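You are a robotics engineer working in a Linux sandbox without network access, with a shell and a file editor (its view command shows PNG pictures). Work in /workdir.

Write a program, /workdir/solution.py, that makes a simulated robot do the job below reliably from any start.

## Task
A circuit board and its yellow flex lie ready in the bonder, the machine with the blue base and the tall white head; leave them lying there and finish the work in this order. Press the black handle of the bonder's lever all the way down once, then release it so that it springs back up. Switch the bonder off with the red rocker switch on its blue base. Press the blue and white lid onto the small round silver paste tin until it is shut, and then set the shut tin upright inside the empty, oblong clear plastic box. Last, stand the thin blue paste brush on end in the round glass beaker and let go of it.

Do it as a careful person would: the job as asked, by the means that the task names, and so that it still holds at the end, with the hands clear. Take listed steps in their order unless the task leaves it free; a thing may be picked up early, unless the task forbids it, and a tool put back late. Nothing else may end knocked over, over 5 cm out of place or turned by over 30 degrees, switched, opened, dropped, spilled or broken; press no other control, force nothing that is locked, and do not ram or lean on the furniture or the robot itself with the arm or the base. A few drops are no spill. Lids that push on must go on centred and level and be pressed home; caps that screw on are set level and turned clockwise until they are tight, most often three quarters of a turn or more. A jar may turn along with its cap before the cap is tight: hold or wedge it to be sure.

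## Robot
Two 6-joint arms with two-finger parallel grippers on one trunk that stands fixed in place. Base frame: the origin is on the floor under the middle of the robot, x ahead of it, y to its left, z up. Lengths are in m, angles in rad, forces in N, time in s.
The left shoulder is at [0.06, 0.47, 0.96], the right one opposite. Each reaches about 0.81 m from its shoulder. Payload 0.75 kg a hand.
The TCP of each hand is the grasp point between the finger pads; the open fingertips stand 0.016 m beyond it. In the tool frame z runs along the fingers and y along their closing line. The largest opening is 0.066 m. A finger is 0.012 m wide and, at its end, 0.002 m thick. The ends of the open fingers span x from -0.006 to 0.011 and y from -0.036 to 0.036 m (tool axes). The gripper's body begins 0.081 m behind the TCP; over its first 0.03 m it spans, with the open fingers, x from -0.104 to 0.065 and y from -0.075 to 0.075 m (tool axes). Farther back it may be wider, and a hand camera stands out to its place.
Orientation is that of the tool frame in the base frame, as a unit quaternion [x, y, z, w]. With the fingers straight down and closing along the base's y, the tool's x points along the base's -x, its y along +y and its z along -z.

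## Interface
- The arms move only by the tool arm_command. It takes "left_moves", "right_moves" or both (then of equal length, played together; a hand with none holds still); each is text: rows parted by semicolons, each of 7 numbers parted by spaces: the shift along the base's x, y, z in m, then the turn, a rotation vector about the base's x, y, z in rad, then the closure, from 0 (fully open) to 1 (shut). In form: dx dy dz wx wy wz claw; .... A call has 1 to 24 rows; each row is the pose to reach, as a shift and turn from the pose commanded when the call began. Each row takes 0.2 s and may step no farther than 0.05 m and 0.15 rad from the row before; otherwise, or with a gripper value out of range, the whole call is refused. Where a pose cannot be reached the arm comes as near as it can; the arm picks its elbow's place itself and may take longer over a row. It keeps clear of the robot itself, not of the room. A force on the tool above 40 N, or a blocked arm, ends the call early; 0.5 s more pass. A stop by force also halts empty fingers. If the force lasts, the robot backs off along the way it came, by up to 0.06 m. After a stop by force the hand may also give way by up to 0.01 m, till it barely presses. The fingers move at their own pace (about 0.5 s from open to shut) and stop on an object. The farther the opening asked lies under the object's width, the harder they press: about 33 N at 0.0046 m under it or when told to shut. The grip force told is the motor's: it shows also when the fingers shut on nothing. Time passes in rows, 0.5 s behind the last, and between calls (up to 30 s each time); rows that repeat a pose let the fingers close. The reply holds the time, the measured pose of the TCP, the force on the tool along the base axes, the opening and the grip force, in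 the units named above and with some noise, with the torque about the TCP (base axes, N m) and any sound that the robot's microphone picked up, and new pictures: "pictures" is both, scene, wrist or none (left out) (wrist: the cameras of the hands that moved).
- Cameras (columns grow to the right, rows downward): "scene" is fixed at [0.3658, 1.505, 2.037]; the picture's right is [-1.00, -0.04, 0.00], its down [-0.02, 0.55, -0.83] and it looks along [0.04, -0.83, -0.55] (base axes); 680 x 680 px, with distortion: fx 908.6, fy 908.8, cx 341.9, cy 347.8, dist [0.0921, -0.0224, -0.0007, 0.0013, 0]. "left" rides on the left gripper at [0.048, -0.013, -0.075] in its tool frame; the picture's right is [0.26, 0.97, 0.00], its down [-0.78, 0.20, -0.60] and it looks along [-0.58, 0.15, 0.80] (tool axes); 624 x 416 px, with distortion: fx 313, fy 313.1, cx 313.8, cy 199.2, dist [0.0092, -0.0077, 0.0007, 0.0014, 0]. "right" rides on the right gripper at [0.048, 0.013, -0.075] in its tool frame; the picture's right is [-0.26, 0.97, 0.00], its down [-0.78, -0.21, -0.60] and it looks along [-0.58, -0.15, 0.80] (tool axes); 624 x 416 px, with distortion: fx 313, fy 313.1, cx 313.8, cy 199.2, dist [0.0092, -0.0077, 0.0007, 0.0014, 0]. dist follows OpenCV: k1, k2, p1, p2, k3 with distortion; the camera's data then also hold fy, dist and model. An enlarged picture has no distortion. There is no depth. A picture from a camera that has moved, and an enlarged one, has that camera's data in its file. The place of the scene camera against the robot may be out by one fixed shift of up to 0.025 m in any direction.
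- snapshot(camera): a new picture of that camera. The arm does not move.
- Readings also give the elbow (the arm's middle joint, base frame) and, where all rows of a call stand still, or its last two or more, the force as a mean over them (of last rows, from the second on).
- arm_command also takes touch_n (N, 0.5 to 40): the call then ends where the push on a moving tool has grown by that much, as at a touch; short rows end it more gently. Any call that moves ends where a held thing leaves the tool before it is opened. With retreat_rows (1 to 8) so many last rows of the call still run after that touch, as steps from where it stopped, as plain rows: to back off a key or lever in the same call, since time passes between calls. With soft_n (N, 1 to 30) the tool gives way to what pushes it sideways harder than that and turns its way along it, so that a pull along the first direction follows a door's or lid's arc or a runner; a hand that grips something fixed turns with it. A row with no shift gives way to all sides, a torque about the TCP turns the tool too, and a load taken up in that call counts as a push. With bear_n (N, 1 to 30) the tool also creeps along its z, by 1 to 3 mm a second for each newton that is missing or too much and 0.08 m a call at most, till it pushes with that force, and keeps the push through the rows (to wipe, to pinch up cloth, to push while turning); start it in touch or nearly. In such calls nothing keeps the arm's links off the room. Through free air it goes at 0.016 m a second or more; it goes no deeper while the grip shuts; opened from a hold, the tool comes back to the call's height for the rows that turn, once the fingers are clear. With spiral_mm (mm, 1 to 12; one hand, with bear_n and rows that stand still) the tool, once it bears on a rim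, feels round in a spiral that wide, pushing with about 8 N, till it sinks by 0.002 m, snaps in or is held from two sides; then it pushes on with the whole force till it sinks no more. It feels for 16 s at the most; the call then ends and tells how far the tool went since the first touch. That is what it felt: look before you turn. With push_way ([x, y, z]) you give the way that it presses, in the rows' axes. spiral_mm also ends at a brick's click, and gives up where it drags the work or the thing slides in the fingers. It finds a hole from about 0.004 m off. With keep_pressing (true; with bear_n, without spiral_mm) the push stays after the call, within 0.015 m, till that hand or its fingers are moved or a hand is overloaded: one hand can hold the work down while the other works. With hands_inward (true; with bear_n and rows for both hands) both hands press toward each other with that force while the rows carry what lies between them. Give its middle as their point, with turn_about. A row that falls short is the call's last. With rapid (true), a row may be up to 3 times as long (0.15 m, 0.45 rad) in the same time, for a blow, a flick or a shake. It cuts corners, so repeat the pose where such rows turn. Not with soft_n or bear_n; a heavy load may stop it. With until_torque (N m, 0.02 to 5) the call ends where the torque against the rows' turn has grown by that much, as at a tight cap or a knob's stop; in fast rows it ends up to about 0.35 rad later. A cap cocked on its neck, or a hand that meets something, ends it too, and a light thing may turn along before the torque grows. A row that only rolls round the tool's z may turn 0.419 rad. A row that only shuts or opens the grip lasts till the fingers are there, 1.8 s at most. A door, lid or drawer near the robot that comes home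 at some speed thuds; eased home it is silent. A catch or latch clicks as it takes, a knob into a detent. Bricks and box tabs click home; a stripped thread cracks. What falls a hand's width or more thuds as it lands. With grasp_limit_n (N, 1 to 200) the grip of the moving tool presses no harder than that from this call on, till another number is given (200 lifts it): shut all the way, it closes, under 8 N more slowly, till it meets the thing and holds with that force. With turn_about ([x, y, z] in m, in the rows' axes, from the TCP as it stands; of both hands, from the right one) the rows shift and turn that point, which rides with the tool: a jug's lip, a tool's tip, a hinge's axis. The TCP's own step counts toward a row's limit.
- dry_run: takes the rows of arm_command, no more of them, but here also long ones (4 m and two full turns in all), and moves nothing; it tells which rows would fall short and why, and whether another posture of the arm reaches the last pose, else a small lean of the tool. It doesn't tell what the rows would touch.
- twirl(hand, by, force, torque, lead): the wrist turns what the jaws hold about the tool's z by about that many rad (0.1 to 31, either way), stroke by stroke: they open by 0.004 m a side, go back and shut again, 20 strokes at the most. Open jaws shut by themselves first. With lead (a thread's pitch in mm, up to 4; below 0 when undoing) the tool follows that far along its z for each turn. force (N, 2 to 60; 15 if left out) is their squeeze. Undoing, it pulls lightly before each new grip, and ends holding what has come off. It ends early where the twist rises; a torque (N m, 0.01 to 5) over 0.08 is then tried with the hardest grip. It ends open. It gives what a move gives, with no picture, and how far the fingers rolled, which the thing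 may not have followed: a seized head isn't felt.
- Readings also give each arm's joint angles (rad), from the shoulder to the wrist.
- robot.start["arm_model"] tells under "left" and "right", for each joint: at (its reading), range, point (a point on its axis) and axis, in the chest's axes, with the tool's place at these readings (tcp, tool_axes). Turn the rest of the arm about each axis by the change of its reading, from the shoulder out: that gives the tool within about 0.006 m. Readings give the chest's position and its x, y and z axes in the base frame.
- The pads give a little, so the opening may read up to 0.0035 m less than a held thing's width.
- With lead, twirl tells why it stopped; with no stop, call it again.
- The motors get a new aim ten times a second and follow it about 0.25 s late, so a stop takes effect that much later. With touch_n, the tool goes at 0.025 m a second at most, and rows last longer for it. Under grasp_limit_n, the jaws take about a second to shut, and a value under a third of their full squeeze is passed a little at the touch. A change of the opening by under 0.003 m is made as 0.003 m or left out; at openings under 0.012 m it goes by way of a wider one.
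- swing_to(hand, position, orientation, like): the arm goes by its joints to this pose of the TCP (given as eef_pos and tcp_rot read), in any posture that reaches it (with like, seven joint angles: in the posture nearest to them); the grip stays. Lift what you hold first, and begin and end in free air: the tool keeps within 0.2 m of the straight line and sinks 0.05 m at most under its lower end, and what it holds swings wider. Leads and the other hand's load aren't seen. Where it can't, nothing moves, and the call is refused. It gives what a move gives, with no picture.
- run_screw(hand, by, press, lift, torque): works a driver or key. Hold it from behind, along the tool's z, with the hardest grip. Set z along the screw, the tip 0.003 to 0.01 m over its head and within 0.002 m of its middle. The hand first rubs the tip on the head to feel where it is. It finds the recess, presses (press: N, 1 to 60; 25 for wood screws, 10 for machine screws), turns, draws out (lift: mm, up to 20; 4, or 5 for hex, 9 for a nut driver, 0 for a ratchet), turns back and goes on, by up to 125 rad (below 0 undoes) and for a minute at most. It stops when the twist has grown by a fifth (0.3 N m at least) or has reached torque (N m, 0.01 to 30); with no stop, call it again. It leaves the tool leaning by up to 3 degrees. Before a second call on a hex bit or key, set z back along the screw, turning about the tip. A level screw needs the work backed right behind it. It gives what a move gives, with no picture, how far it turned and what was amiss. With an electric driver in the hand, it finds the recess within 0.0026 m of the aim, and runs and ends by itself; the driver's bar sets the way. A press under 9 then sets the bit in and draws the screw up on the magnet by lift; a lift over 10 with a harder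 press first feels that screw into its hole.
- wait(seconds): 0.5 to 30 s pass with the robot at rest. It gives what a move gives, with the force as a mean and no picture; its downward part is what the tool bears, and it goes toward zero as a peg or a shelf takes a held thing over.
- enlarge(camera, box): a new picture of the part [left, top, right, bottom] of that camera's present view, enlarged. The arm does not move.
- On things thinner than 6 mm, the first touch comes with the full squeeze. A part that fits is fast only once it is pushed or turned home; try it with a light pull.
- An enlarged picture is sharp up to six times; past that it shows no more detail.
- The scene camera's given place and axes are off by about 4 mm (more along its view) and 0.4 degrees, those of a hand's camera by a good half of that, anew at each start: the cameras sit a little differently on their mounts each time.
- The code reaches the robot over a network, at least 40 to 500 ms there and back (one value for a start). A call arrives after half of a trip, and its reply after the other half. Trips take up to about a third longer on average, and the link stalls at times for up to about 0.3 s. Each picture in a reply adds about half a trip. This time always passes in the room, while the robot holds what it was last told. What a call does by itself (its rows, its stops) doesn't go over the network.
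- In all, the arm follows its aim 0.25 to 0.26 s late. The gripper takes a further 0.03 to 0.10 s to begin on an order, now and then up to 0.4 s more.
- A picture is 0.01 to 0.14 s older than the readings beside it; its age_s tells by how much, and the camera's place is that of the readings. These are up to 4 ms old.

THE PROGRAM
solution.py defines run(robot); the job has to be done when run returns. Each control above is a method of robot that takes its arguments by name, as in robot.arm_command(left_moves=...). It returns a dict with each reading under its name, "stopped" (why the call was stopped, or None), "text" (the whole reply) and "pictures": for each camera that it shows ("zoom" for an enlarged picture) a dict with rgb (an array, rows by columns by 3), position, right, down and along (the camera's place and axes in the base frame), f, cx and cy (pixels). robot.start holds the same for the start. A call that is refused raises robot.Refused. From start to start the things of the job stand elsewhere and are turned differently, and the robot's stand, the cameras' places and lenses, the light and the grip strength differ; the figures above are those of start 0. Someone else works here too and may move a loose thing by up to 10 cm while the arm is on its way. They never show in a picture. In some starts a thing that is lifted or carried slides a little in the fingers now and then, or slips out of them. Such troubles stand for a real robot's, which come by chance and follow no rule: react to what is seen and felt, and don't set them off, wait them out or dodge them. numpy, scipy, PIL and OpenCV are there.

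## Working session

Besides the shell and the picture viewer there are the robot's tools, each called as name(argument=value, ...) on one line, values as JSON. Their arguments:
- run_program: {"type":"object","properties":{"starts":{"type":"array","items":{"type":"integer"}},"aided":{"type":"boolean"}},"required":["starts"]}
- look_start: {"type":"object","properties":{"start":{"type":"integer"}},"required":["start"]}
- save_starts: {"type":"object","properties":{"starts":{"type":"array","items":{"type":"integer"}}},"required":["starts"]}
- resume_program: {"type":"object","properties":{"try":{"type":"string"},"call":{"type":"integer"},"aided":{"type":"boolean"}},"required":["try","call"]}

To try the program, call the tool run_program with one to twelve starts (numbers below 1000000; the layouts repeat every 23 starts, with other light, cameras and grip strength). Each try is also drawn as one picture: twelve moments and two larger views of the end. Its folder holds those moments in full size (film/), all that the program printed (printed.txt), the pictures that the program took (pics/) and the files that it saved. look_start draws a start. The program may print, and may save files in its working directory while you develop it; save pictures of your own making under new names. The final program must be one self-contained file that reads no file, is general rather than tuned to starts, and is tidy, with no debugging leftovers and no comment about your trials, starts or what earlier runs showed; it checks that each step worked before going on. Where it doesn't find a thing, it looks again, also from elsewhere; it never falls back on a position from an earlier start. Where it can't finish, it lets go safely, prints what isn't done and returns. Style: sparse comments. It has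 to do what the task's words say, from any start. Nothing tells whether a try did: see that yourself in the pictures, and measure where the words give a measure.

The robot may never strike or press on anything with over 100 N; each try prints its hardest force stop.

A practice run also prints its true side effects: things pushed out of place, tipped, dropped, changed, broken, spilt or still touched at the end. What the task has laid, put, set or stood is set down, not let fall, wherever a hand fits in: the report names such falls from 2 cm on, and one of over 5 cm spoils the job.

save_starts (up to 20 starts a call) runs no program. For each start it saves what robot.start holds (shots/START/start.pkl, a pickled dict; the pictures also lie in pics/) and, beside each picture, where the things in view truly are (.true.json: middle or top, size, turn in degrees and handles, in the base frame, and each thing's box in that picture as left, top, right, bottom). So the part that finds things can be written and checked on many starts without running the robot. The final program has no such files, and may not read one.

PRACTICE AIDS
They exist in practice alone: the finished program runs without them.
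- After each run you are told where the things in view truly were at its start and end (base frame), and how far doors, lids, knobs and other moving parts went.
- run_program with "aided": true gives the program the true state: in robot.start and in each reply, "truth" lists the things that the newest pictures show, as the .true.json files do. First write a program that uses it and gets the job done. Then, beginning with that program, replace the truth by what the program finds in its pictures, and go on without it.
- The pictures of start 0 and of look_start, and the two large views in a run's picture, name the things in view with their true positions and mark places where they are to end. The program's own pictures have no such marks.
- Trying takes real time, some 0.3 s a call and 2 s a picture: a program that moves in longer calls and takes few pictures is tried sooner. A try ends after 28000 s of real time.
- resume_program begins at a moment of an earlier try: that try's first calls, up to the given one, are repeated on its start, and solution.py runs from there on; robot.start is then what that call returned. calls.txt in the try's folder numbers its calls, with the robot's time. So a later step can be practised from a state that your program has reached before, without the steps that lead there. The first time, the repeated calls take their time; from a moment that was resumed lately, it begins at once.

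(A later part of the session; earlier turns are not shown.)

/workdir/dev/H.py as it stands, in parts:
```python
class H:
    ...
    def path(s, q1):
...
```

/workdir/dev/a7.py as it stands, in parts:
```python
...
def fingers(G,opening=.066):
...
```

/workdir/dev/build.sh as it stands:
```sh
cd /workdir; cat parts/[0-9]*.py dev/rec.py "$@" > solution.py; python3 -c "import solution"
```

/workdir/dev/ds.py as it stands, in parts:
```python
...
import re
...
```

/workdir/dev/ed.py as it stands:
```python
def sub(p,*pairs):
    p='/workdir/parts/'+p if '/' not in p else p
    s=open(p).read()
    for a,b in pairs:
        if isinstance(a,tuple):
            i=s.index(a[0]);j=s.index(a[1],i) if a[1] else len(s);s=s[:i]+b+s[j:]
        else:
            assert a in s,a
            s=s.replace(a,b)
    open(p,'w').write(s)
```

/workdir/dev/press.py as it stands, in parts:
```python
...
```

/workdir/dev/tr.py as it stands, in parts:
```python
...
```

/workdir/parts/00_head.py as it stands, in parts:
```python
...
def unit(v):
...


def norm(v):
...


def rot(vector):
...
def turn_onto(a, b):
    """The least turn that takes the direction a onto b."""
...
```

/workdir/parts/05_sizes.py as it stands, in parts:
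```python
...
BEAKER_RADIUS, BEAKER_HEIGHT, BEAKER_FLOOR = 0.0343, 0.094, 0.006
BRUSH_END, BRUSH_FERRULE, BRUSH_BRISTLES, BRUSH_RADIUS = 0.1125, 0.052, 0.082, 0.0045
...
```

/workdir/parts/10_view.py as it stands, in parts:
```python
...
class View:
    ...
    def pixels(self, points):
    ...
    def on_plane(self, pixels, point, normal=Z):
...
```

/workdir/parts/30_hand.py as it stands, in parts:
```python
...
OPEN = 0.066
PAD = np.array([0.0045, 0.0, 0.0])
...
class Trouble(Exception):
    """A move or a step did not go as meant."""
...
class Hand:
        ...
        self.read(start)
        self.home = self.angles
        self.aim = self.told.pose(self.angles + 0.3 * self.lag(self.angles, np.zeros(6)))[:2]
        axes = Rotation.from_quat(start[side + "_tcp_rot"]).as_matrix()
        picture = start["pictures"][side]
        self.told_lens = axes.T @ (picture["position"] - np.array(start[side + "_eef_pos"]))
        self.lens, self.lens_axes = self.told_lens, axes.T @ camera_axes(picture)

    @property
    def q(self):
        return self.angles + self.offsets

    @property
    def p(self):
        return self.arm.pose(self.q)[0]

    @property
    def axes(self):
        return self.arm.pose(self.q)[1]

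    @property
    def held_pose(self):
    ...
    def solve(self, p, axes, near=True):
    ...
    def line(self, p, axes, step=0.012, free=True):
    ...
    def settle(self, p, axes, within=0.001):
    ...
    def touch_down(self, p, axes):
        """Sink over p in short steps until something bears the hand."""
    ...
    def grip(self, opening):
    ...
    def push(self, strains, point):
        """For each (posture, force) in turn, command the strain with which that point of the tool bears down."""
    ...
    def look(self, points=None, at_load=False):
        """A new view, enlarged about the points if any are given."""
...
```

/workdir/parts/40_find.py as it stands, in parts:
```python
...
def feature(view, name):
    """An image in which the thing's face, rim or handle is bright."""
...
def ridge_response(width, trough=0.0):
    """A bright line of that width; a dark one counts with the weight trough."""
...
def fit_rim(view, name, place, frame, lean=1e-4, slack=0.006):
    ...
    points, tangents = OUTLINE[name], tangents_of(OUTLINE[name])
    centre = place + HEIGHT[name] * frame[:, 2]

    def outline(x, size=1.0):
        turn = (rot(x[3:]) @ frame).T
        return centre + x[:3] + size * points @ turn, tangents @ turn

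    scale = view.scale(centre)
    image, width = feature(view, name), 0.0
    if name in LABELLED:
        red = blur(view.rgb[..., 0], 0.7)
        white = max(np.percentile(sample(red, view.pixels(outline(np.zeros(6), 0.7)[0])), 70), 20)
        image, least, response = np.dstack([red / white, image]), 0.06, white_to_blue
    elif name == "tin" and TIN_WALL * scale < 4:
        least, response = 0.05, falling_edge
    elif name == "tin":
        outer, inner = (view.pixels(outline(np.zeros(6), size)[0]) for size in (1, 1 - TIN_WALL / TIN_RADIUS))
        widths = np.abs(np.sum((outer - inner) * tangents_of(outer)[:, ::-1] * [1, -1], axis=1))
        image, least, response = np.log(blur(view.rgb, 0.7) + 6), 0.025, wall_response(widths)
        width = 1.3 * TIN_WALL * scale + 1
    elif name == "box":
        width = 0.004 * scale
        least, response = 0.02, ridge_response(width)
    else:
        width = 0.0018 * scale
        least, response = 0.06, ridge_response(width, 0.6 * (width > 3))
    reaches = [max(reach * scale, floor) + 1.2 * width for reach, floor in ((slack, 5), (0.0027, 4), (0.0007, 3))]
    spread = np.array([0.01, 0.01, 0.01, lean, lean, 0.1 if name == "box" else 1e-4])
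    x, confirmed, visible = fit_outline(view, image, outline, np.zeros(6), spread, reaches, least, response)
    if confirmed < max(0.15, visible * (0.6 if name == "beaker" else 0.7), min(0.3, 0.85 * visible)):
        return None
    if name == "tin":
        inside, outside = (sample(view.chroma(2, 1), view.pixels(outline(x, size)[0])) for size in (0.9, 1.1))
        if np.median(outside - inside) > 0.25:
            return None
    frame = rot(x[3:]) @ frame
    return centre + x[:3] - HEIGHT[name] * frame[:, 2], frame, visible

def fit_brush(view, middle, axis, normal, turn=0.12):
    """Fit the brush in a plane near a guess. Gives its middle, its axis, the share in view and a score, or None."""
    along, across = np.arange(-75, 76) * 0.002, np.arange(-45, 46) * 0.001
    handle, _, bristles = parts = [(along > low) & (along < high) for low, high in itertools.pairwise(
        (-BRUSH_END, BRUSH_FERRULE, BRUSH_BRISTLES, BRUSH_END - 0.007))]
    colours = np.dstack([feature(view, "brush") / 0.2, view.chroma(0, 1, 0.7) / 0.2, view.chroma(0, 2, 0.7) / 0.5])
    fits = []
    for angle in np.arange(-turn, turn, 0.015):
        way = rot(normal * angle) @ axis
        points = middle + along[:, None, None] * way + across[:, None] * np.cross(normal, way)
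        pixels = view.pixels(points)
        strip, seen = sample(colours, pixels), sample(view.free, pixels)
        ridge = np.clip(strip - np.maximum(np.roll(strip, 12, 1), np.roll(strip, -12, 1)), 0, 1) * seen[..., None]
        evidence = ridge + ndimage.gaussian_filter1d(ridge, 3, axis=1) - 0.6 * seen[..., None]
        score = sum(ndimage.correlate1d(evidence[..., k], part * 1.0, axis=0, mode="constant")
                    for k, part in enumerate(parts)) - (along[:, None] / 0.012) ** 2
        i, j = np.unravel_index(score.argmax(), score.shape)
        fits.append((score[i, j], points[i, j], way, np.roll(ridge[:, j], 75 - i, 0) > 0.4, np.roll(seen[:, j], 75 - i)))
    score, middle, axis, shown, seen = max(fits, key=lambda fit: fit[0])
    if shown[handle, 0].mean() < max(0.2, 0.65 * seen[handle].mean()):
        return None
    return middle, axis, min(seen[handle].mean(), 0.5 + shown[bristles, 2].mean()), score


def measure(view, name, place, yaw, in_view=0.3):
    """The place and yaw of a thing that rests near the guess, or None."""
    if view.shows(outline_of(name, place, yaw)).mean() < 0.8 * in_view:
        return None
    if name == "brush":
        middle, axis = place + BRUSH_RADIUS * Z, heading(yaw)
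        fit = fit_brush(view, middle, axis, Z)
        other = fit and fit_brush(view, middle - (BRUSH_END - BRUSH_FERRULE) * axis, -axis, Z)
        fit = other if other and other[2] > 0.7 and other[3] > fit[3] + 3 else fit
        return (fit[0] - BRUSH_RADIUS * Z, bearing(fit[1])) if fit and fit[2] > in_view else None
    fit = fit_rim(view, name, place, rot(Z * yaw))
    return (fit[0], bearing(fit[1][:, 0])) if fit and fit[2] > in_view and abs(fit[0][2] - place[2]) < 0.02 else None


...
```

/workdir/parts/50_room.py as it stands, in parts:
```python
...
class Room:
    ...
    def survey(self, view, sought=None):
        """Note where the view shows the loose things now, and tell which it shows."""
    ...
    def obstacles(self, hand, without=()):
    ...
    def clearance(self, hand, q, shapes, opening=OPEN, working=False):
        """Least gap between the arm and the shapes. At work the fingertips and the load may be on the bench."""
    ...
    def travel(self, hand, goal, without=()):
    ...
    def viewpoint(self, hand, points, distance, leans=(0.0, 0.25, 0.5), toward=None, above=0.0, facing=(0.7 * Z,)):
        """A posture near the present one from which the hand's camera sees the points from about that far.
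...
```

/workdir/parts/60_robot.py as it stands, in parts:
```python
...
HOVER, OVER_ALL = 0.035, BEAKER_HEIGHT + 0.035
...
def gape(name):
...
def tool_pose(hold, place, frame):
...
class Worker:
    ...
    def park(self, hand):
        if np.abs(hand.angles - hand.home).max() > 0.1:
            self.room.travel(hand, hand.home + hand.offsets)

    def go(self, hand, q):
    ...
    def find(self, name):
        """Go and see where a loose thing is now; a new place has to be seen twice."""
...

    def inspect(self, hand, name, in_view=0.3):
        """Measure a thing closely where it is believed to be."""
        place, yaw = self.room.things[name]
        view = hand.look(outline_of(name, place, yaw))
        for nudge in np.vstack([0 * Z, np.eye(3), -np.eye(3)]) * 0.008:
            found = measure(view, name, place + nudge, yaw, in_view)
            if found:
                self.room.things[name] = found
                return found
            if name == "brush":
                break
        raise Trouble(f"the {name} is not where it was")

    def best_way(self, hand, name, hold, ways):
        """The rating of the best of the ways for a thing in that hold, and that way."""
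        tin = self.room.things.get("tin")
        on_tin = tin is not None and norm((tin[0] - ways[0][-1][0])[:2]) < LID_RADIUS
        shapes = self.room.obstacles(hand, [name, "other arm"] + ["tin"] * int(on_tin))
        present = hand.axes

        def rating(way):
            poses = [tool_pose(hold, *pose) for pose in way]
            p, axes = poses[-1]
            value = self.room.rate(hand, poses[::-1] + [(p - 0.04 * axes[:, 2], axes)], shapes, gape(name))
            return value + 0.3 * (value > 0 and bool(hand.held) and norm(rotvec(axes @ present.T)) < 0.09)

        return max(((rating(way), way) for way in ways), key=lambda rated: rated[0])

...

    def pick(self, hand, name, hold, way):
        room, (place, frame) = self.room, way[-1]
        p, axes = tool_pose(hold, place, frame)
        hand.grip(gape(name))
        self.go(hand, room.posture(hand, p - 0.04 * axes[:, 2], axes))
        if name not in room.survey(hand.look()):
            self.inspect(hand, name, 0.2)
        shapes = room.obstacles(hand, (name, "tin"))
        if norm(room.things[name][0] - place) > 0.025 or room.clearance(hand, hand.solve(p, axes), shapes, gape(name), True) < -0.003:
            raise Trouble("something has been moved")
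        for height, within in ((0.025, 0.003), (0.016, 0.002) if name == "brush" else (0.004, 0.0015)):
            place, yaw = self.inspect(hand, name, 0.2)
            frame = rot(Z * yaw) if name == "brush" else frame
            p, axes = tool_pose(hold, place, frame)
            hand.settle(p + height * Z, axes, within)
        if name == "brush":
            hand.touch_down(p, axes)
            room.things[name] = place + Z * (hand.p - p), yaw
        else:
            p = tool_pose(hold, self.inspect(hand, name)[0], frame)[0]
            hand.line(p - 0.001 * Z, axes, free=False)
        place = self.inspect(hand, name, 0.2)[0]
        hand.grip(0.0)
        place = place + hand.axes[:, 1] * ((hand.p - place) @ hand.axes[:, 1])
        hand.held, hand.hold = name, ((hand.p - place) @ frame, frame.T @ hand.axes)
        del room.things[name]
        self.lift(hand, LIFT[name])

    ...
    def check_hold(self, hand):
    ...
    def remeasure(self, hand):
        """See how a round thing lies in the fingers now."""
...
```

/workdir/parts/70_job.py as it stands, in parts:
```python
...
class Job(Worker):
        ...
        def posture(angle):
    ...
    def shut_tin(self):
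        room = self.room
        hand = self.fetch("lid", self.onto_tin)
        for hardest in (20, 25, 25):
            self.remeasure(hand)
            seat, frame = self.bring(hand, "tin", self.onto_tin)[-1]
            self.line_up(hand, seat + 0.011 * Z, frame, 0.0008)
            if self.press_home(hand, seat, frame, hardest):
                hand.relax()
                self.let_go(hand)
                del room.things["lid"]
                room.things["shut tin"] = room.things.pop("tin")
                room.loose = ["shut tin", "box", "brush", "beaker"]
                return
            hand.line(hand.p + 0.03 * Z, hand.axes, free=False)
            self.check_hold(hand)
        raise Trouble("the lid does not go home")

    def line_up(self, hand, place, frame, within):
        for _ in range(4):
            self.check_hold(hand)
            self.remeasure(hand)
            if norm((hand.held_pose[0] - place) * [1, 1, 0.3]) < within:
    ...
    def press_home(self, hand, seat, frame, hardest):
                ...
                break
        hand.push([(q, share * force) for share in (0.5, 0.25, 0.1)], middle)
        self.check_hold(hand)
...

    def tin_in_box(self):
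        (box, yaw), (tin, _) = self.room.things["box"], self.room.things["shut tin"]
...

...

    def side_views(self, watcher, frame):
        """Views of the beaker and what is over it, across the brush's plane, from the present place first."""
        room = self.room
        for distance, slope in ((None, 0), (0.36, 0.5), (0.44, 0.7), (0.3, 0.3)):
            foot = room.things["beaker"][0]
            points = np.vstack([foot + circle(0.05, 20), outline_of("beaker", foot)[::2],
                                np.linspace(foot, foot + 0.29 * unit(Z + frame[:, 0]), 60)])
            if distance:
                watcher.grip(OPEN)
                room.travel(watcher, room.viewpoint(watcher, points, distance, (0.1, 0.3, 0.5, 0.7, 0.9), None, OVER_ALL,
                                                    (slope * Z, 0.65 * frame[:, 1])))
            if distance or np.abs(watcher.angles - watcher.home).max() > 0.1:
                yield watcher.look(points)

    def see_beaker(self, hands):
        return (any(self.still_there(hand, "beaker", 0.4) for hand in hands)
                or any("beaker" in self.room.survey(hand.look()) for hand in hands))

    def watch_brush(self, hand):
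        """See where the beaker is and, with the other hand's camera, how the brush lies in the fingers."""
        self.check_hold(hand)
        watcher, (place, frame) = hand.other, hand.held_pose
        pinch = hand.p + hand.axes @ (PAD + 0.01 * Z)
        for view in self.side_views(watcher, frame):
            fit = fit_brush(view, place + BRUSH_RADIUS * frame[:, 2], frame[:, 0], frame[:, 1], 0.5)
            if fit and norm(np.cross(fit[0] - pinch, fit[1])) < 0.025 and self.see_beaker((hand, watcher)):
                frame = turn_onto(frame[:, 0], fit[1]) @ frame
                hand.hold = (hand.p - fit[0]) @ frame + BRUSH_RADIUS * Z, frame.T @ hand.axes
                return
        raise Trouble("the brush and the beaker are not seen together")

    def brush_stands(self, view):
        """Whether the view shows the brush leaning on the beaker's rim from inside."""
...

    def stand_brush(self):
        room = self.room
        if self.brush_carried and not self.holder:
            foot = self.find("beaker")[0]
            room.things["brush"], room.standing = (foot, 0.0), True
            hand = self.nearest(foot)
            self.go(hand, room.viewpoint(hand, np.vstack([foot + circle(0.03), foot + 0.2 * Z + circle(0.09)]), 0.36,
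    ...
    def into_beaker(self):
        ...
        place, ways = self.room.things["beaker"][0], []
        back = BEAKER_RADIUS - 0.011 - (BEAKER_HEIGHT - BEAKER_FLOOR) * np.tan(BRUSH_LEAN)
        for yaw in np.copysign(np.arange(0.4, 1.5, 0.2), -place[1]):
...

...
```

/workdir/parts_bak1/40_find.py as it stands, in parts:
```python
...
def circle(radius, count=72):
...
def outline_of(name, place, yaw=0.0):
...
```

View /workdir/view/a.png

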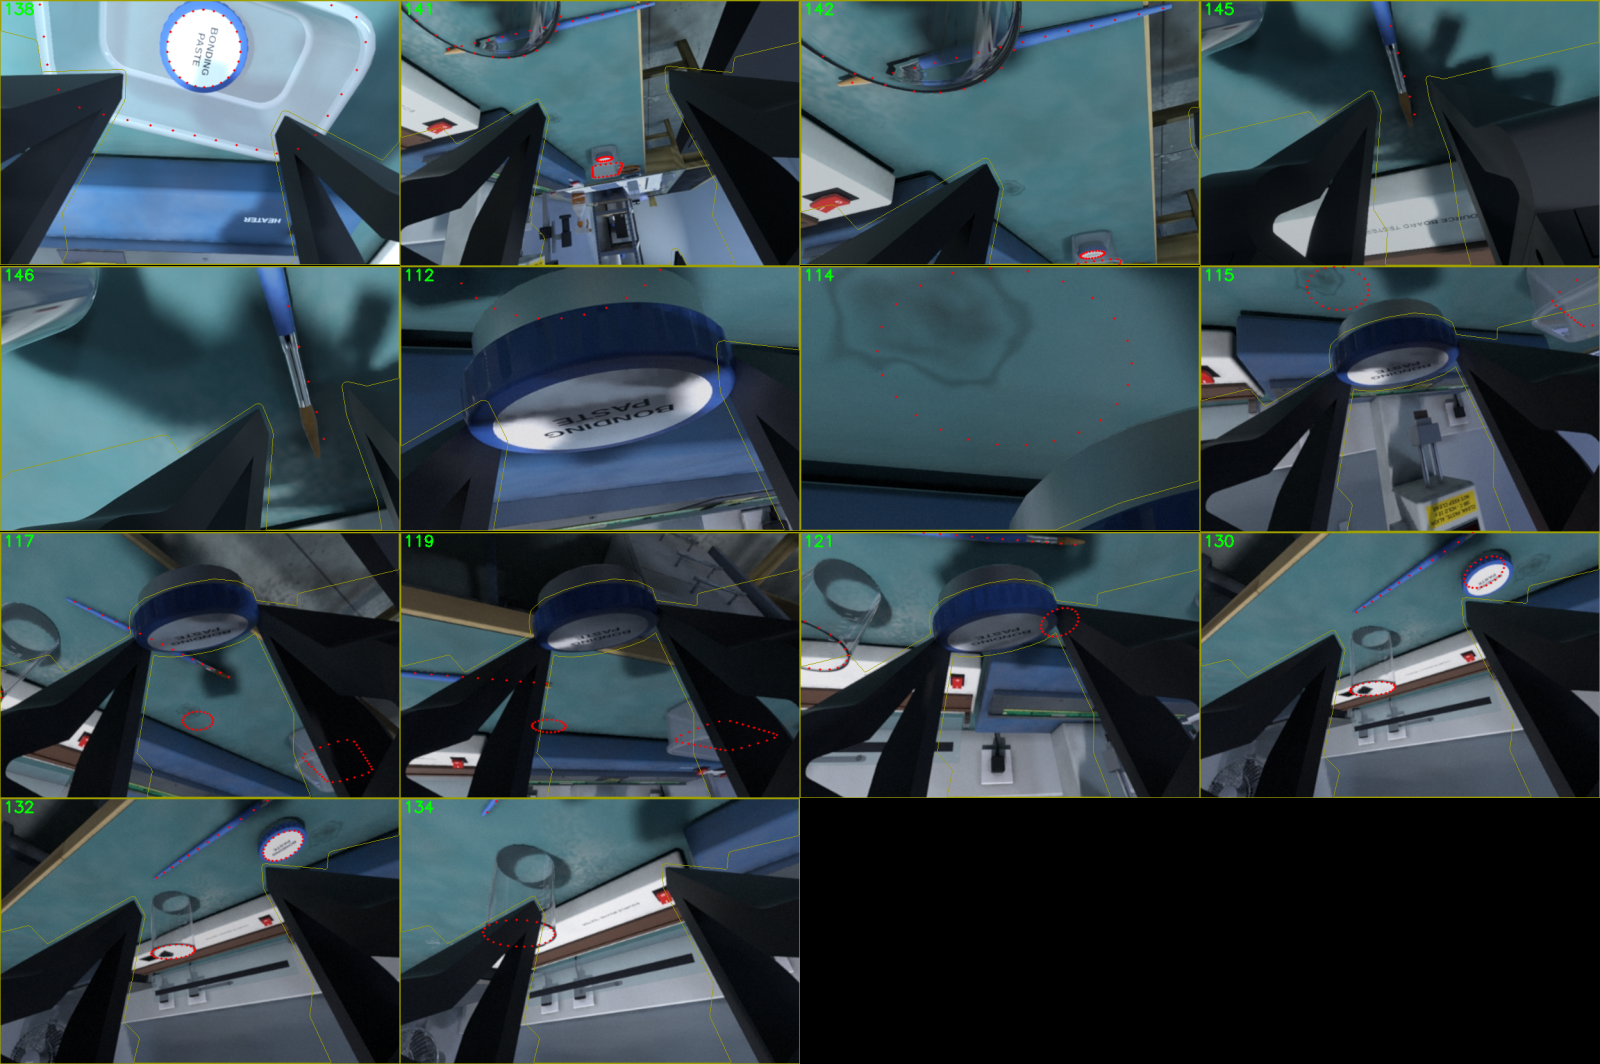

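```bash
cd /workdir && python3 dev/press.py 'runs/013*'; grep -n "press_home" -B12 -A12 runs/013_start9/trace.txt | cut -c1-220; python3 dev/see.py 9:84-112
```

```text
013_start11 98 l (array([ 0.,  0., 16.]), 0) (array([0., 0., 9.]), 1) 0.0/-2 -1.0/5 -1.7/11 -2.9/15S -3.1/25 -2.4/2 (array([0., 0., 7.]), 0)
013_start12 96 l (array([ 2., -1., 18.]), 1) (array([ 1.,  0., 12.]), 0) 0.0/0 0.0/5 -3.6/8 -5.5/15S -5.4/21 -5.3/-2 (array([0., 0., 6.]), 1)
013_start13 99 r (array([ 0.,  0., 16.]), 0) (array([-1.,  0., 14.]), 0) 0.0/-2 -1.6/4 -4.4/8 -8.1/19S -8.2/22 -6.4/-1 (array([0., 0., 6.]), 1)
013_start14 87 l (array([ 0.,  0., 17.]), 0) (array([ 0.,  1., 11.]), 0) 0.0/-2 -0.2/2 -2.9/10 -4.0/15S -4.1/23 -4.0/-2 (array([0., 0., 7.]), 0)
013_start8 94 l (array([ 0.,  0., 17.]), 0) (array([ 1.,  0., 12.]), 1) 0.0/0 -0.9/2 -4.8/8 -6.1/12S -6.3/16 -5.7/-3 (array([0., 0., 7.]), 0)
013_start9 103 r (array([ 1.,  0., 15.]), 0) (array([ 2.,  2., 14.]), 0) 0.0/1 -2.3/7 -6.6/8 -7.6/16S -7.9/21 -3.1/-2 (array([0., 0., 7.]), 1)
71-   [90] inspect right tin 0.150
72-    -> ([500.6  95.1 855.6] -0.017) held ([501.6  94.1 895.4] x[82.6 56.4 -0.7]z[  0.3   0.8 100. ]) hold [-3.7  0.3 17.6] 0.0547 
73-   -> True held ([501.6  94.1 895.4] x[82.6 56.4 -0.7]z[  0.3   0.8 100. ]) hold [-3.7  0.3 17.6] 0.0547 
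74-  -> (([501.2  95.9 900. ] x[82.5 56.5  0. ]z[  0.   0. 100.]) ([501.2  95.9 865. ] x[82.5 56.5  0. ]z[  0.   0. 100.])) held ([501.6  94.1 895.4] x[82.6 56.4 -0.7]z[  0.3   0.8 100. ]) hold [-3.7  0.3 17.6] 0.0547 
75- [91] line_up right [501.2  95.9 876. ] x[82.5 56.5  0. ]z[  0.   0. 100.] 0.001
76-  [91] remeasure right
77-   -> None held ([501.6  94.1 895.5] x[82.6 56.4 -0.7]z[  0.3   0.7 100. ]) hold [-3.7  0.3 17.7] 0.0547 
78-  [99] remeasure right
79-   -> None held ([502.1  96.3 876.5] x[82.3 56.8  0.2]z[ -0.2  -0.1 100. ]) hold [-3.6  0.3 17.6] 0.0547 
80-  [102] remeasure right
81-   -> None held ([501.6  95.6 874.7] x[82.5 56.6  0. ]z[ -0.1   0.1 100. ]) hold [-3.6  0.3 17.6] 0.0547 
82-  -> None held ([501.6  95.6 874.7] x[82.5 56.6  0. ]z[ -0.1   0.1 100. ]) hold [-3.6  0.3 17.6] 0.0547 
83: [103] press_home right [501.2  95.9 865. ] x[82.5 56.5  0. ]z[  0.   0. 100.] 20
84-  [109] remeasure right
85-   -> None held ([502.2  97.1 870.7] x[82.7 56.2  1.7]z[ -1.3  -1.2 100. ]) hold [-3.5  0.3 17.5] 0.0547 snap
86-  -> False held ([502.2  97.1 870.7] x[82.7 56.2  1.7]z[ -1.3  -1.2 100. ]) hold [-3.5  0.3 17.5] 0.0547 snap
87- [111] remeasure right
88-  -> None held ([502.1  98.  900.5] x[82.5 56.5  1.7]z[ -1.1  -1.4 100. ]) hold [-3.6  0.3 17.5] 0.0547 snap
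89- [112] bring right tin .
90-  [112] travel right q1.09,0.75,0.87,-0.43,0.89,0.66
91-   -> None held ([432.7 104.9 960.2] x[82.6 56.4  0. ]z[  0.1  -0.2 100. ]) hold [-3.6  0.3 17.5] 0.0547 snap
92-  [113] still_there right tin 0.600
93-   [113] inspect right tin 0.600
94-    !! [114] Trouble('the tin is not where it was')
95-   -> False held ([433.4 104.5 959.4] x[82.6 56.4  0.2]z[ -0.   -0.3 100. ]) hold [-3.6  0.3 17.5] 0.0547 snap
```

View /workdir/view/a.png

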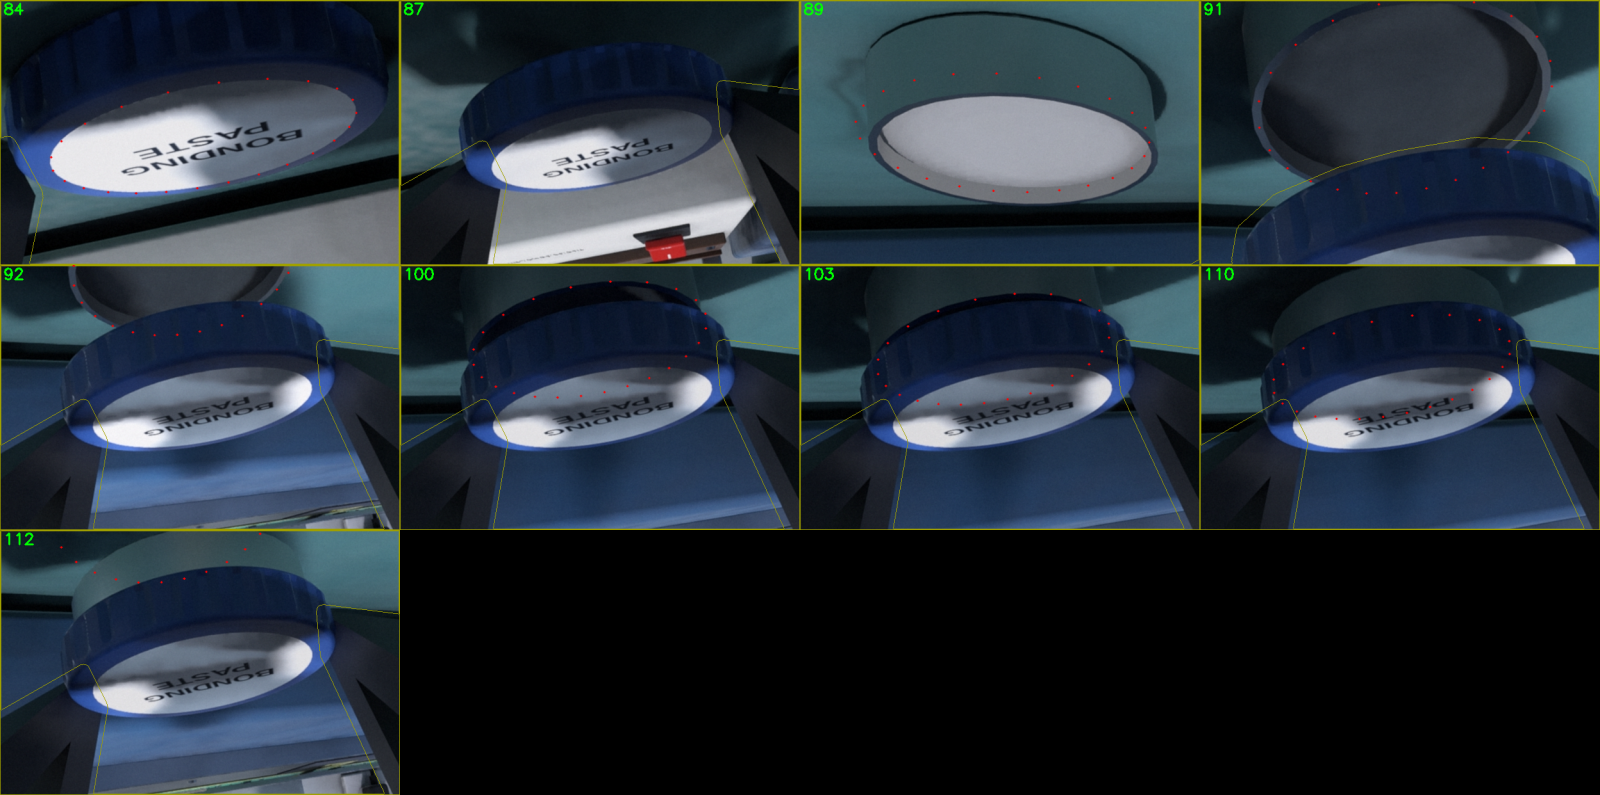

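```bash
cd /workdir && cat > /tmp/e.py <<'E'
import sys; sys.path.insert(0,'/workdir/dev')
from ed import sub
sub('40_find.py',
(('    if shown[handle, 0].mean() <','def measure'),'''    whole = np.abs(along) < BRUSH_END
    if shown[handle, 0].mean() < max(0.06 if shown[bristles, 2].mean() > 0.5 else 0.2, 0.65 * seen[handle].mean()):
        return None
    return middle, axis, min(seen[whole].mean(), 0.5 + shown[bristles, 2].mean()), score


'''))
sub('60_robot.py',
(('    def inspect(','    def best_way'),'''    def examine(self, hand, name, in_view):
        """Measure a thing closely where it is believed to be. Gives None if it is not there."""
        place, yaw = self.room.things[name]
        view = hand.look(outline_of(name, place, yaw))
        nudges = [] if name == "brush" else [step * way for step in (0.008, -0.008, 0.016, -0.016) for way in (X, Y, Z)]
        return next(filter(None, (measure(view, name, place + nudge, yaw, in_view) for nudge in [0] + nudges)), None)

    def inspect(self, hand, name, in_view=0.3):
        found = self.examine(hand, name, in_view)
        if not found:
            raise Trouble(f"the {name} is not where it was")
        self.room.things[name] = found
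        return found

'''))
sub('70_job.py',
(('        hand.push([(q, share * force)','    def tin_in_box'),'''        self.check_hold(hand)
        self.remeasure(hand)
        place, axes = hand.held_pose
        hand.push([(q, share * force) for share in (0.5, 0.25, 0.1)], middle)
        return "snap" in hand.heard or abs(place[2] - seat[2]) < 0.002 and norm(axes[:2, 2]) < 0.06

'''),
(('    def side_views','    def brush_stands'),'''    def side_views(self, watcher, frame):
        """Views of what is over the beaker, across the brush's plane, each lined up on the beaker's rim."""
        room = self.room
        foot = room.things["beaker"][0]
        rim = foot + BEAKER_HEIGHT * Z
        points = np.vstack([foot + circle(0.05, 20), outline_of("beaker", foot)[::2],
                            np.linspace(foot, foot + 0.29 * unit(Z + frame[:, 0]), 60)])
        for distance, slope in ((None, 0), (0.36, 0.5), (0.44, 0.7), (0.3, 0.3)):
            if distance:
                watcher.grip(OPEN)
                room.travel(watcher, room.viewpoint(watcher, points, distance, (0.1, 0.3, 0.5, 0.7, 0.9), None, OVER_ALL,
                                                    (slope * Z, 0.65 * frame[:, 1])))
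            beaker = not watcher.parked and self.examine(watcher, "beaker", 0.5)
            if beaker:
                view = watcher.look(points)
                view.position += rim - view.on_plane(view.pixels(beaker[0] + BEAKER_HEIGHT * Z), rim, frame[:, 1])
                yield view

    def watch_brush(self, hand):
        """See with the other hand's camera that the beaker is there, and how the brush lies in the fingers."""
        self.check_hold(hand)
        place, frame = hand.held_pose
        pinch = hand.p + hand.axes @ (PAD + 0.01 * Z)
        for view in self.side_views(hand.other, frame):
            fit = fit_brush(view, place + BRUSH_RADIUS * frame[:, 2], frame[:, 0], frame[:, 1], 0.5)
            if fit and norm(np.cross(fit[0] - pinch, fit[1])) < 0.025:
                frame = turn_onto(frame[:, 0], fit[1]) @ frame
                hand.hold = (hand.p - fit[0]) @ frame + BRUSH_RADIUS * Z, frame.T @ hand.axes
                return
        raise Trouble("the brush and the beaker are not seen together")

'''),
('BEAKER_RADIUS - 0.011 -','BEAKER_RADIUS - 0.016 -'),
('''        if self.brush_carried and not self.holder:
            foot = self.find("beaker")[0]
''','''        foot = self.find("beaker")[0]
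        if self.brush_carried and not self.holder:
'''),
)
sub('60_robot.py',('if np.abs(hand.angles - hand.home).max() > 0.1:','if not hand.parked:'))
sub('30_hand.py',('''    @property
    def held_pose''','''    @property
    def parked(self):
        return np.abs(self.angles - self.home).max() < 0.1

    @property
    def held_pose'''))
sub('40_find.py',
('''    image, width = feature(view, name), 0.0
''','''    image, width, needed = feature(view, name), 0.0, 0.7
'''),
('''        width = 0.0018 * scale
        least, response = 0.06, ridge_response(width, 0.6 * (width > 3))
''','''        width = 0.0018 * scale
        trough, needed = (0.6, 0.5) if width > 3 else (0.0, 0.6)
        least, response = 0.06, ridge_response(width, trough)
'''),
('visible * (0.6 if name == "beaker" else 0.7)','needed * visible'))
E
python3 /tmp/e.py && sh dev/build.sh dev/trace.py; cat dev/t_brush.py; python3 dev/t_brush.py 'runs/013*' | tail -60
```

```text
from ds import *
last=None
for d,n,e,t in inspections('brush',*sys.argv[1:2]):
    if not t: continue
    v=mk(e);f=measure(v,'brush',*e[1]['things']['brush'],.2)
    if d!=last: print('\n'+d[5:],end=': ');last=d
    print(f"{n}{e[1]['view'][0]}",'None' if not f else '%.0f,%.0f,%.0fd'%(*(((f[0]-t['centre'])*1000)@rot(Z*np.radians(t['yaw'])))[:2],np.degrees(wrap(f[1]-np.radians(t['yaw']),np.pi))),end=' | ')

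013_start11: 146l 3,-0,0d | 152r -1,-1,0d | 153r -1,-2,0d | 155r 1,-1,0d | 162r 1,-1,0d | 
013_start12: 142r 8,1,2d | 146r 10,-3,2d | 149r 6,0,2d | 153r 8,-2,1d | 156r 6,0,2d | 160r 8,0,-1d | 163r 6,1,-0d | 167r 8,0,-1d | 170r 6,0,2d | 174r 8,-2,2d | 
013_start13: 149l 6,10,-2d | 156r 2,3,1d | 157r 2,2,-0d | 159r 2,2,-0d | 168r 2,2,1d | 
013_start14: 129l -2,3,3d | 135r -14,-1,-1d | 136r -14,-2,-2d | 138r -12,-1,-1d | 147r -10,-2,-1d | 
013_start8: 145r 10,-5,-0d | 150r 2,-3,-0d | 151r 2,-3,-0d | 154r 2,-3,-0d | 162r 2,-3,-0d | 230r 1,-4,0d | 233r 1,-4,0d | 237r -1,-2,1d | 238r -1,-2,1d | 240r -1,-2,1d | 247r 1,-2,1d | 318r 0,-6,-0d | 321r 0,-6,-0d | 325r -4,-2,-0d | 326r -4,-2,-0d | 328r -2,-2,-0d | 334r -2,-2,-0d | 402r 1,-4,-1d | 405r 1,-4,-1d | 409r -3,-2,-0d | 410r -3,-2,1d | 412r -3,-1,1d | 420r -1,-1,1d | 476r -1,-4,-2d | 479r -1,-4,-1d | 483r -52,-3,3d | 484r -52,-2,-0d | 487r -30,-1,1d | 494r -10,-3,-0d | 
013_start9: 70r 9,-12,-2d | 
```

```bash
cd /workdir && python3 dev/see.py 8:478-494 14:129-147; python3 dev/tr.py 8 476 495 | grep -A1 "inspect\|survey" | cut -c1-120
```

```text
   [478] survey . brush
    -> (brush)
   [478] inspect right brush
    -> ([ 455 -193 850] 2.062)
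--
   [482] survey .
    -> ()
   [482] inspect right brush 0.200
    -> ([ 473 -177 850] 2.062)
   [483] inspect right brush 0.200
    -> ([ 472 -177 850] 2.002)
   [486] inspect right brush 0.200
    -> ([ 463 -157 850] 2.017)
   [493] inspect right brush 0.200
    -> ([ 455 -139 852] 2.002)
```

View /workdir/view/a.png

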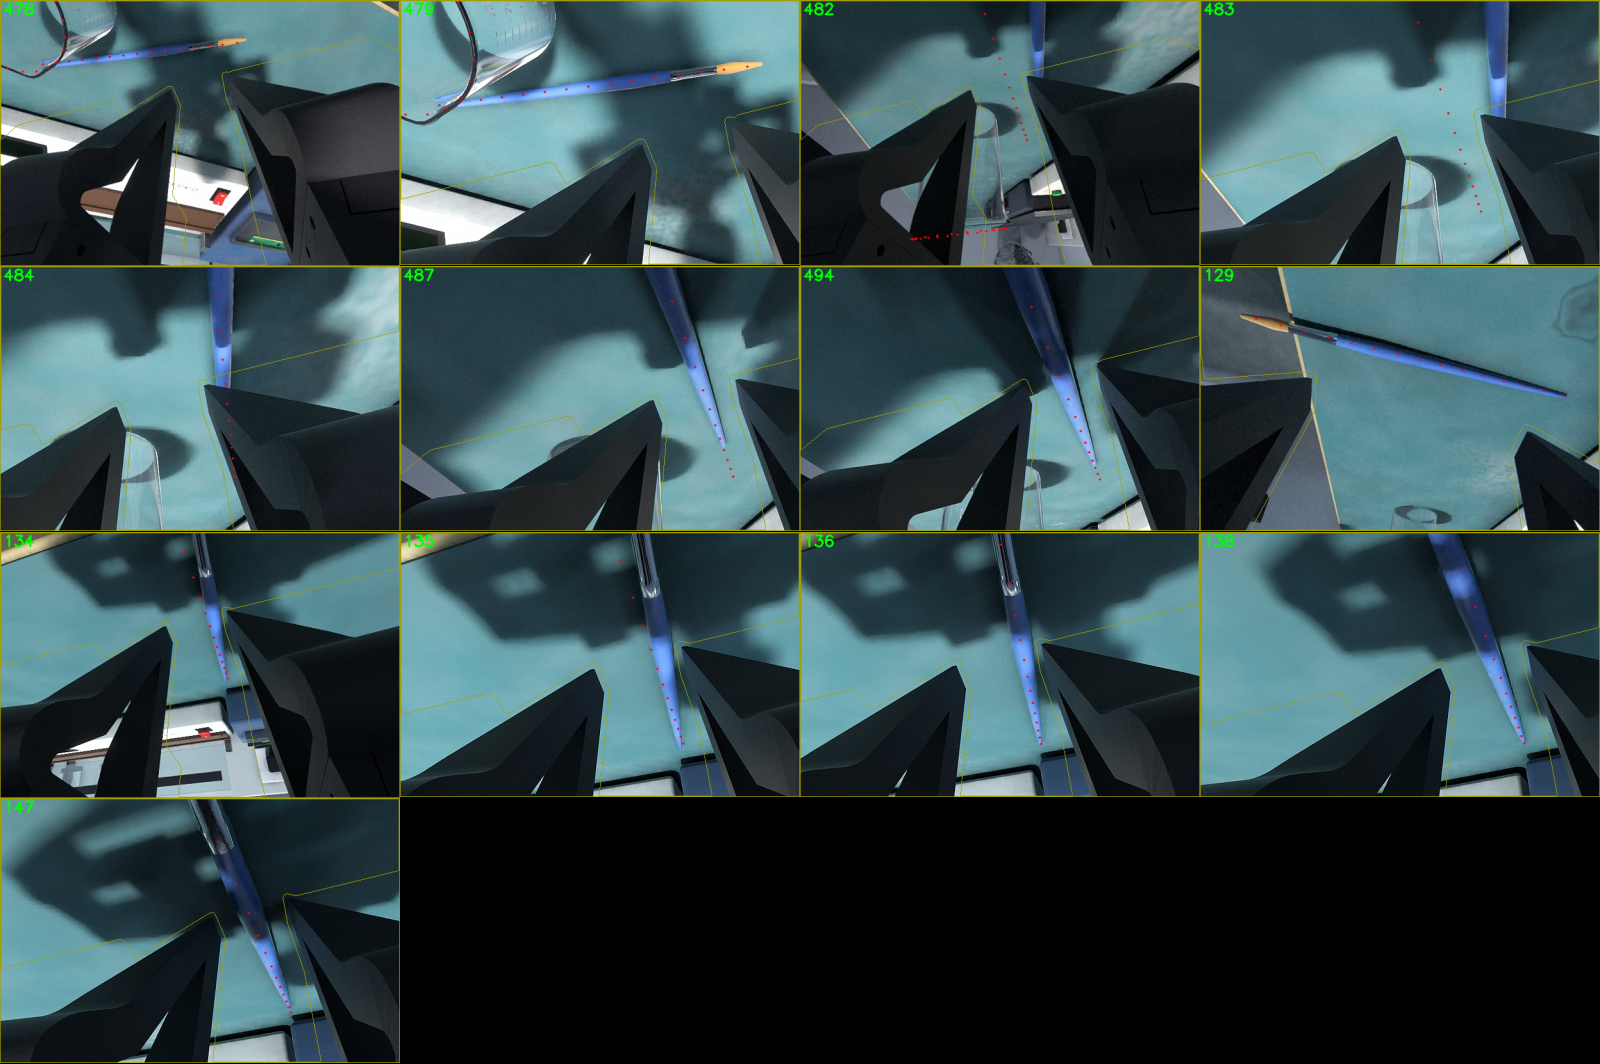

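```bash
cd /workdir && cat > /tmp/e.py <<'E'
import sys; sys.path.insert(0,'/workdir/dev')
from ed import sub
sub('60_robot.py',
(('    def pick(','        hand.grip(0.0)'),'''    def pick(self, hand, name, hold, way):
        room, (planned, frame) = self.room, way[-1]

        def look_again():
            found = self.inspect(hand, name, 0.2)
            if norm(found[0] - planned) > 0.025:
                raise Trouble(f"the {name} has moved")
            return found

        p, axes = tool_pose(hold, planned, frame)
        hand.grip(gape(name))
        self.go(hand, room.posture(hand, p - 0.04 * axes[:, 2], axes))
        room.survey(hand.look())
        if room.clearance(hand, hand.solve(p, axes), room.obstacles(hand, (name, "tin")), gape(name), True) < -0.003:
            raise Trouble(f"something is too close to the {name}")
        for height, within in ((0.025, 0.003), (0.016, 0.002) if name == "brush" else (0.004, 0.0015)):
            place, yaw = look_again()
            frame = rot(Z * yaw) if name == "brush" else frame
            p, axes = tool_pose(hold, place, frame)
            hand.settle(p + height * Z, axes, within)
        if name == "brush":
            hand.touch_down(p, axes)
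            room.things[name] = place + Z * (hand.p - p), yaw
        else:
            hand.line(tool_pose(hold, look_again()[0], frame)[0] - 0.001 * Z, axes, free=False)
        place = look_again()[0]
'''))
E
python3 /tmp/e.py && sh dev/build.sh dev/trace.py
```

```text
(no output)
```

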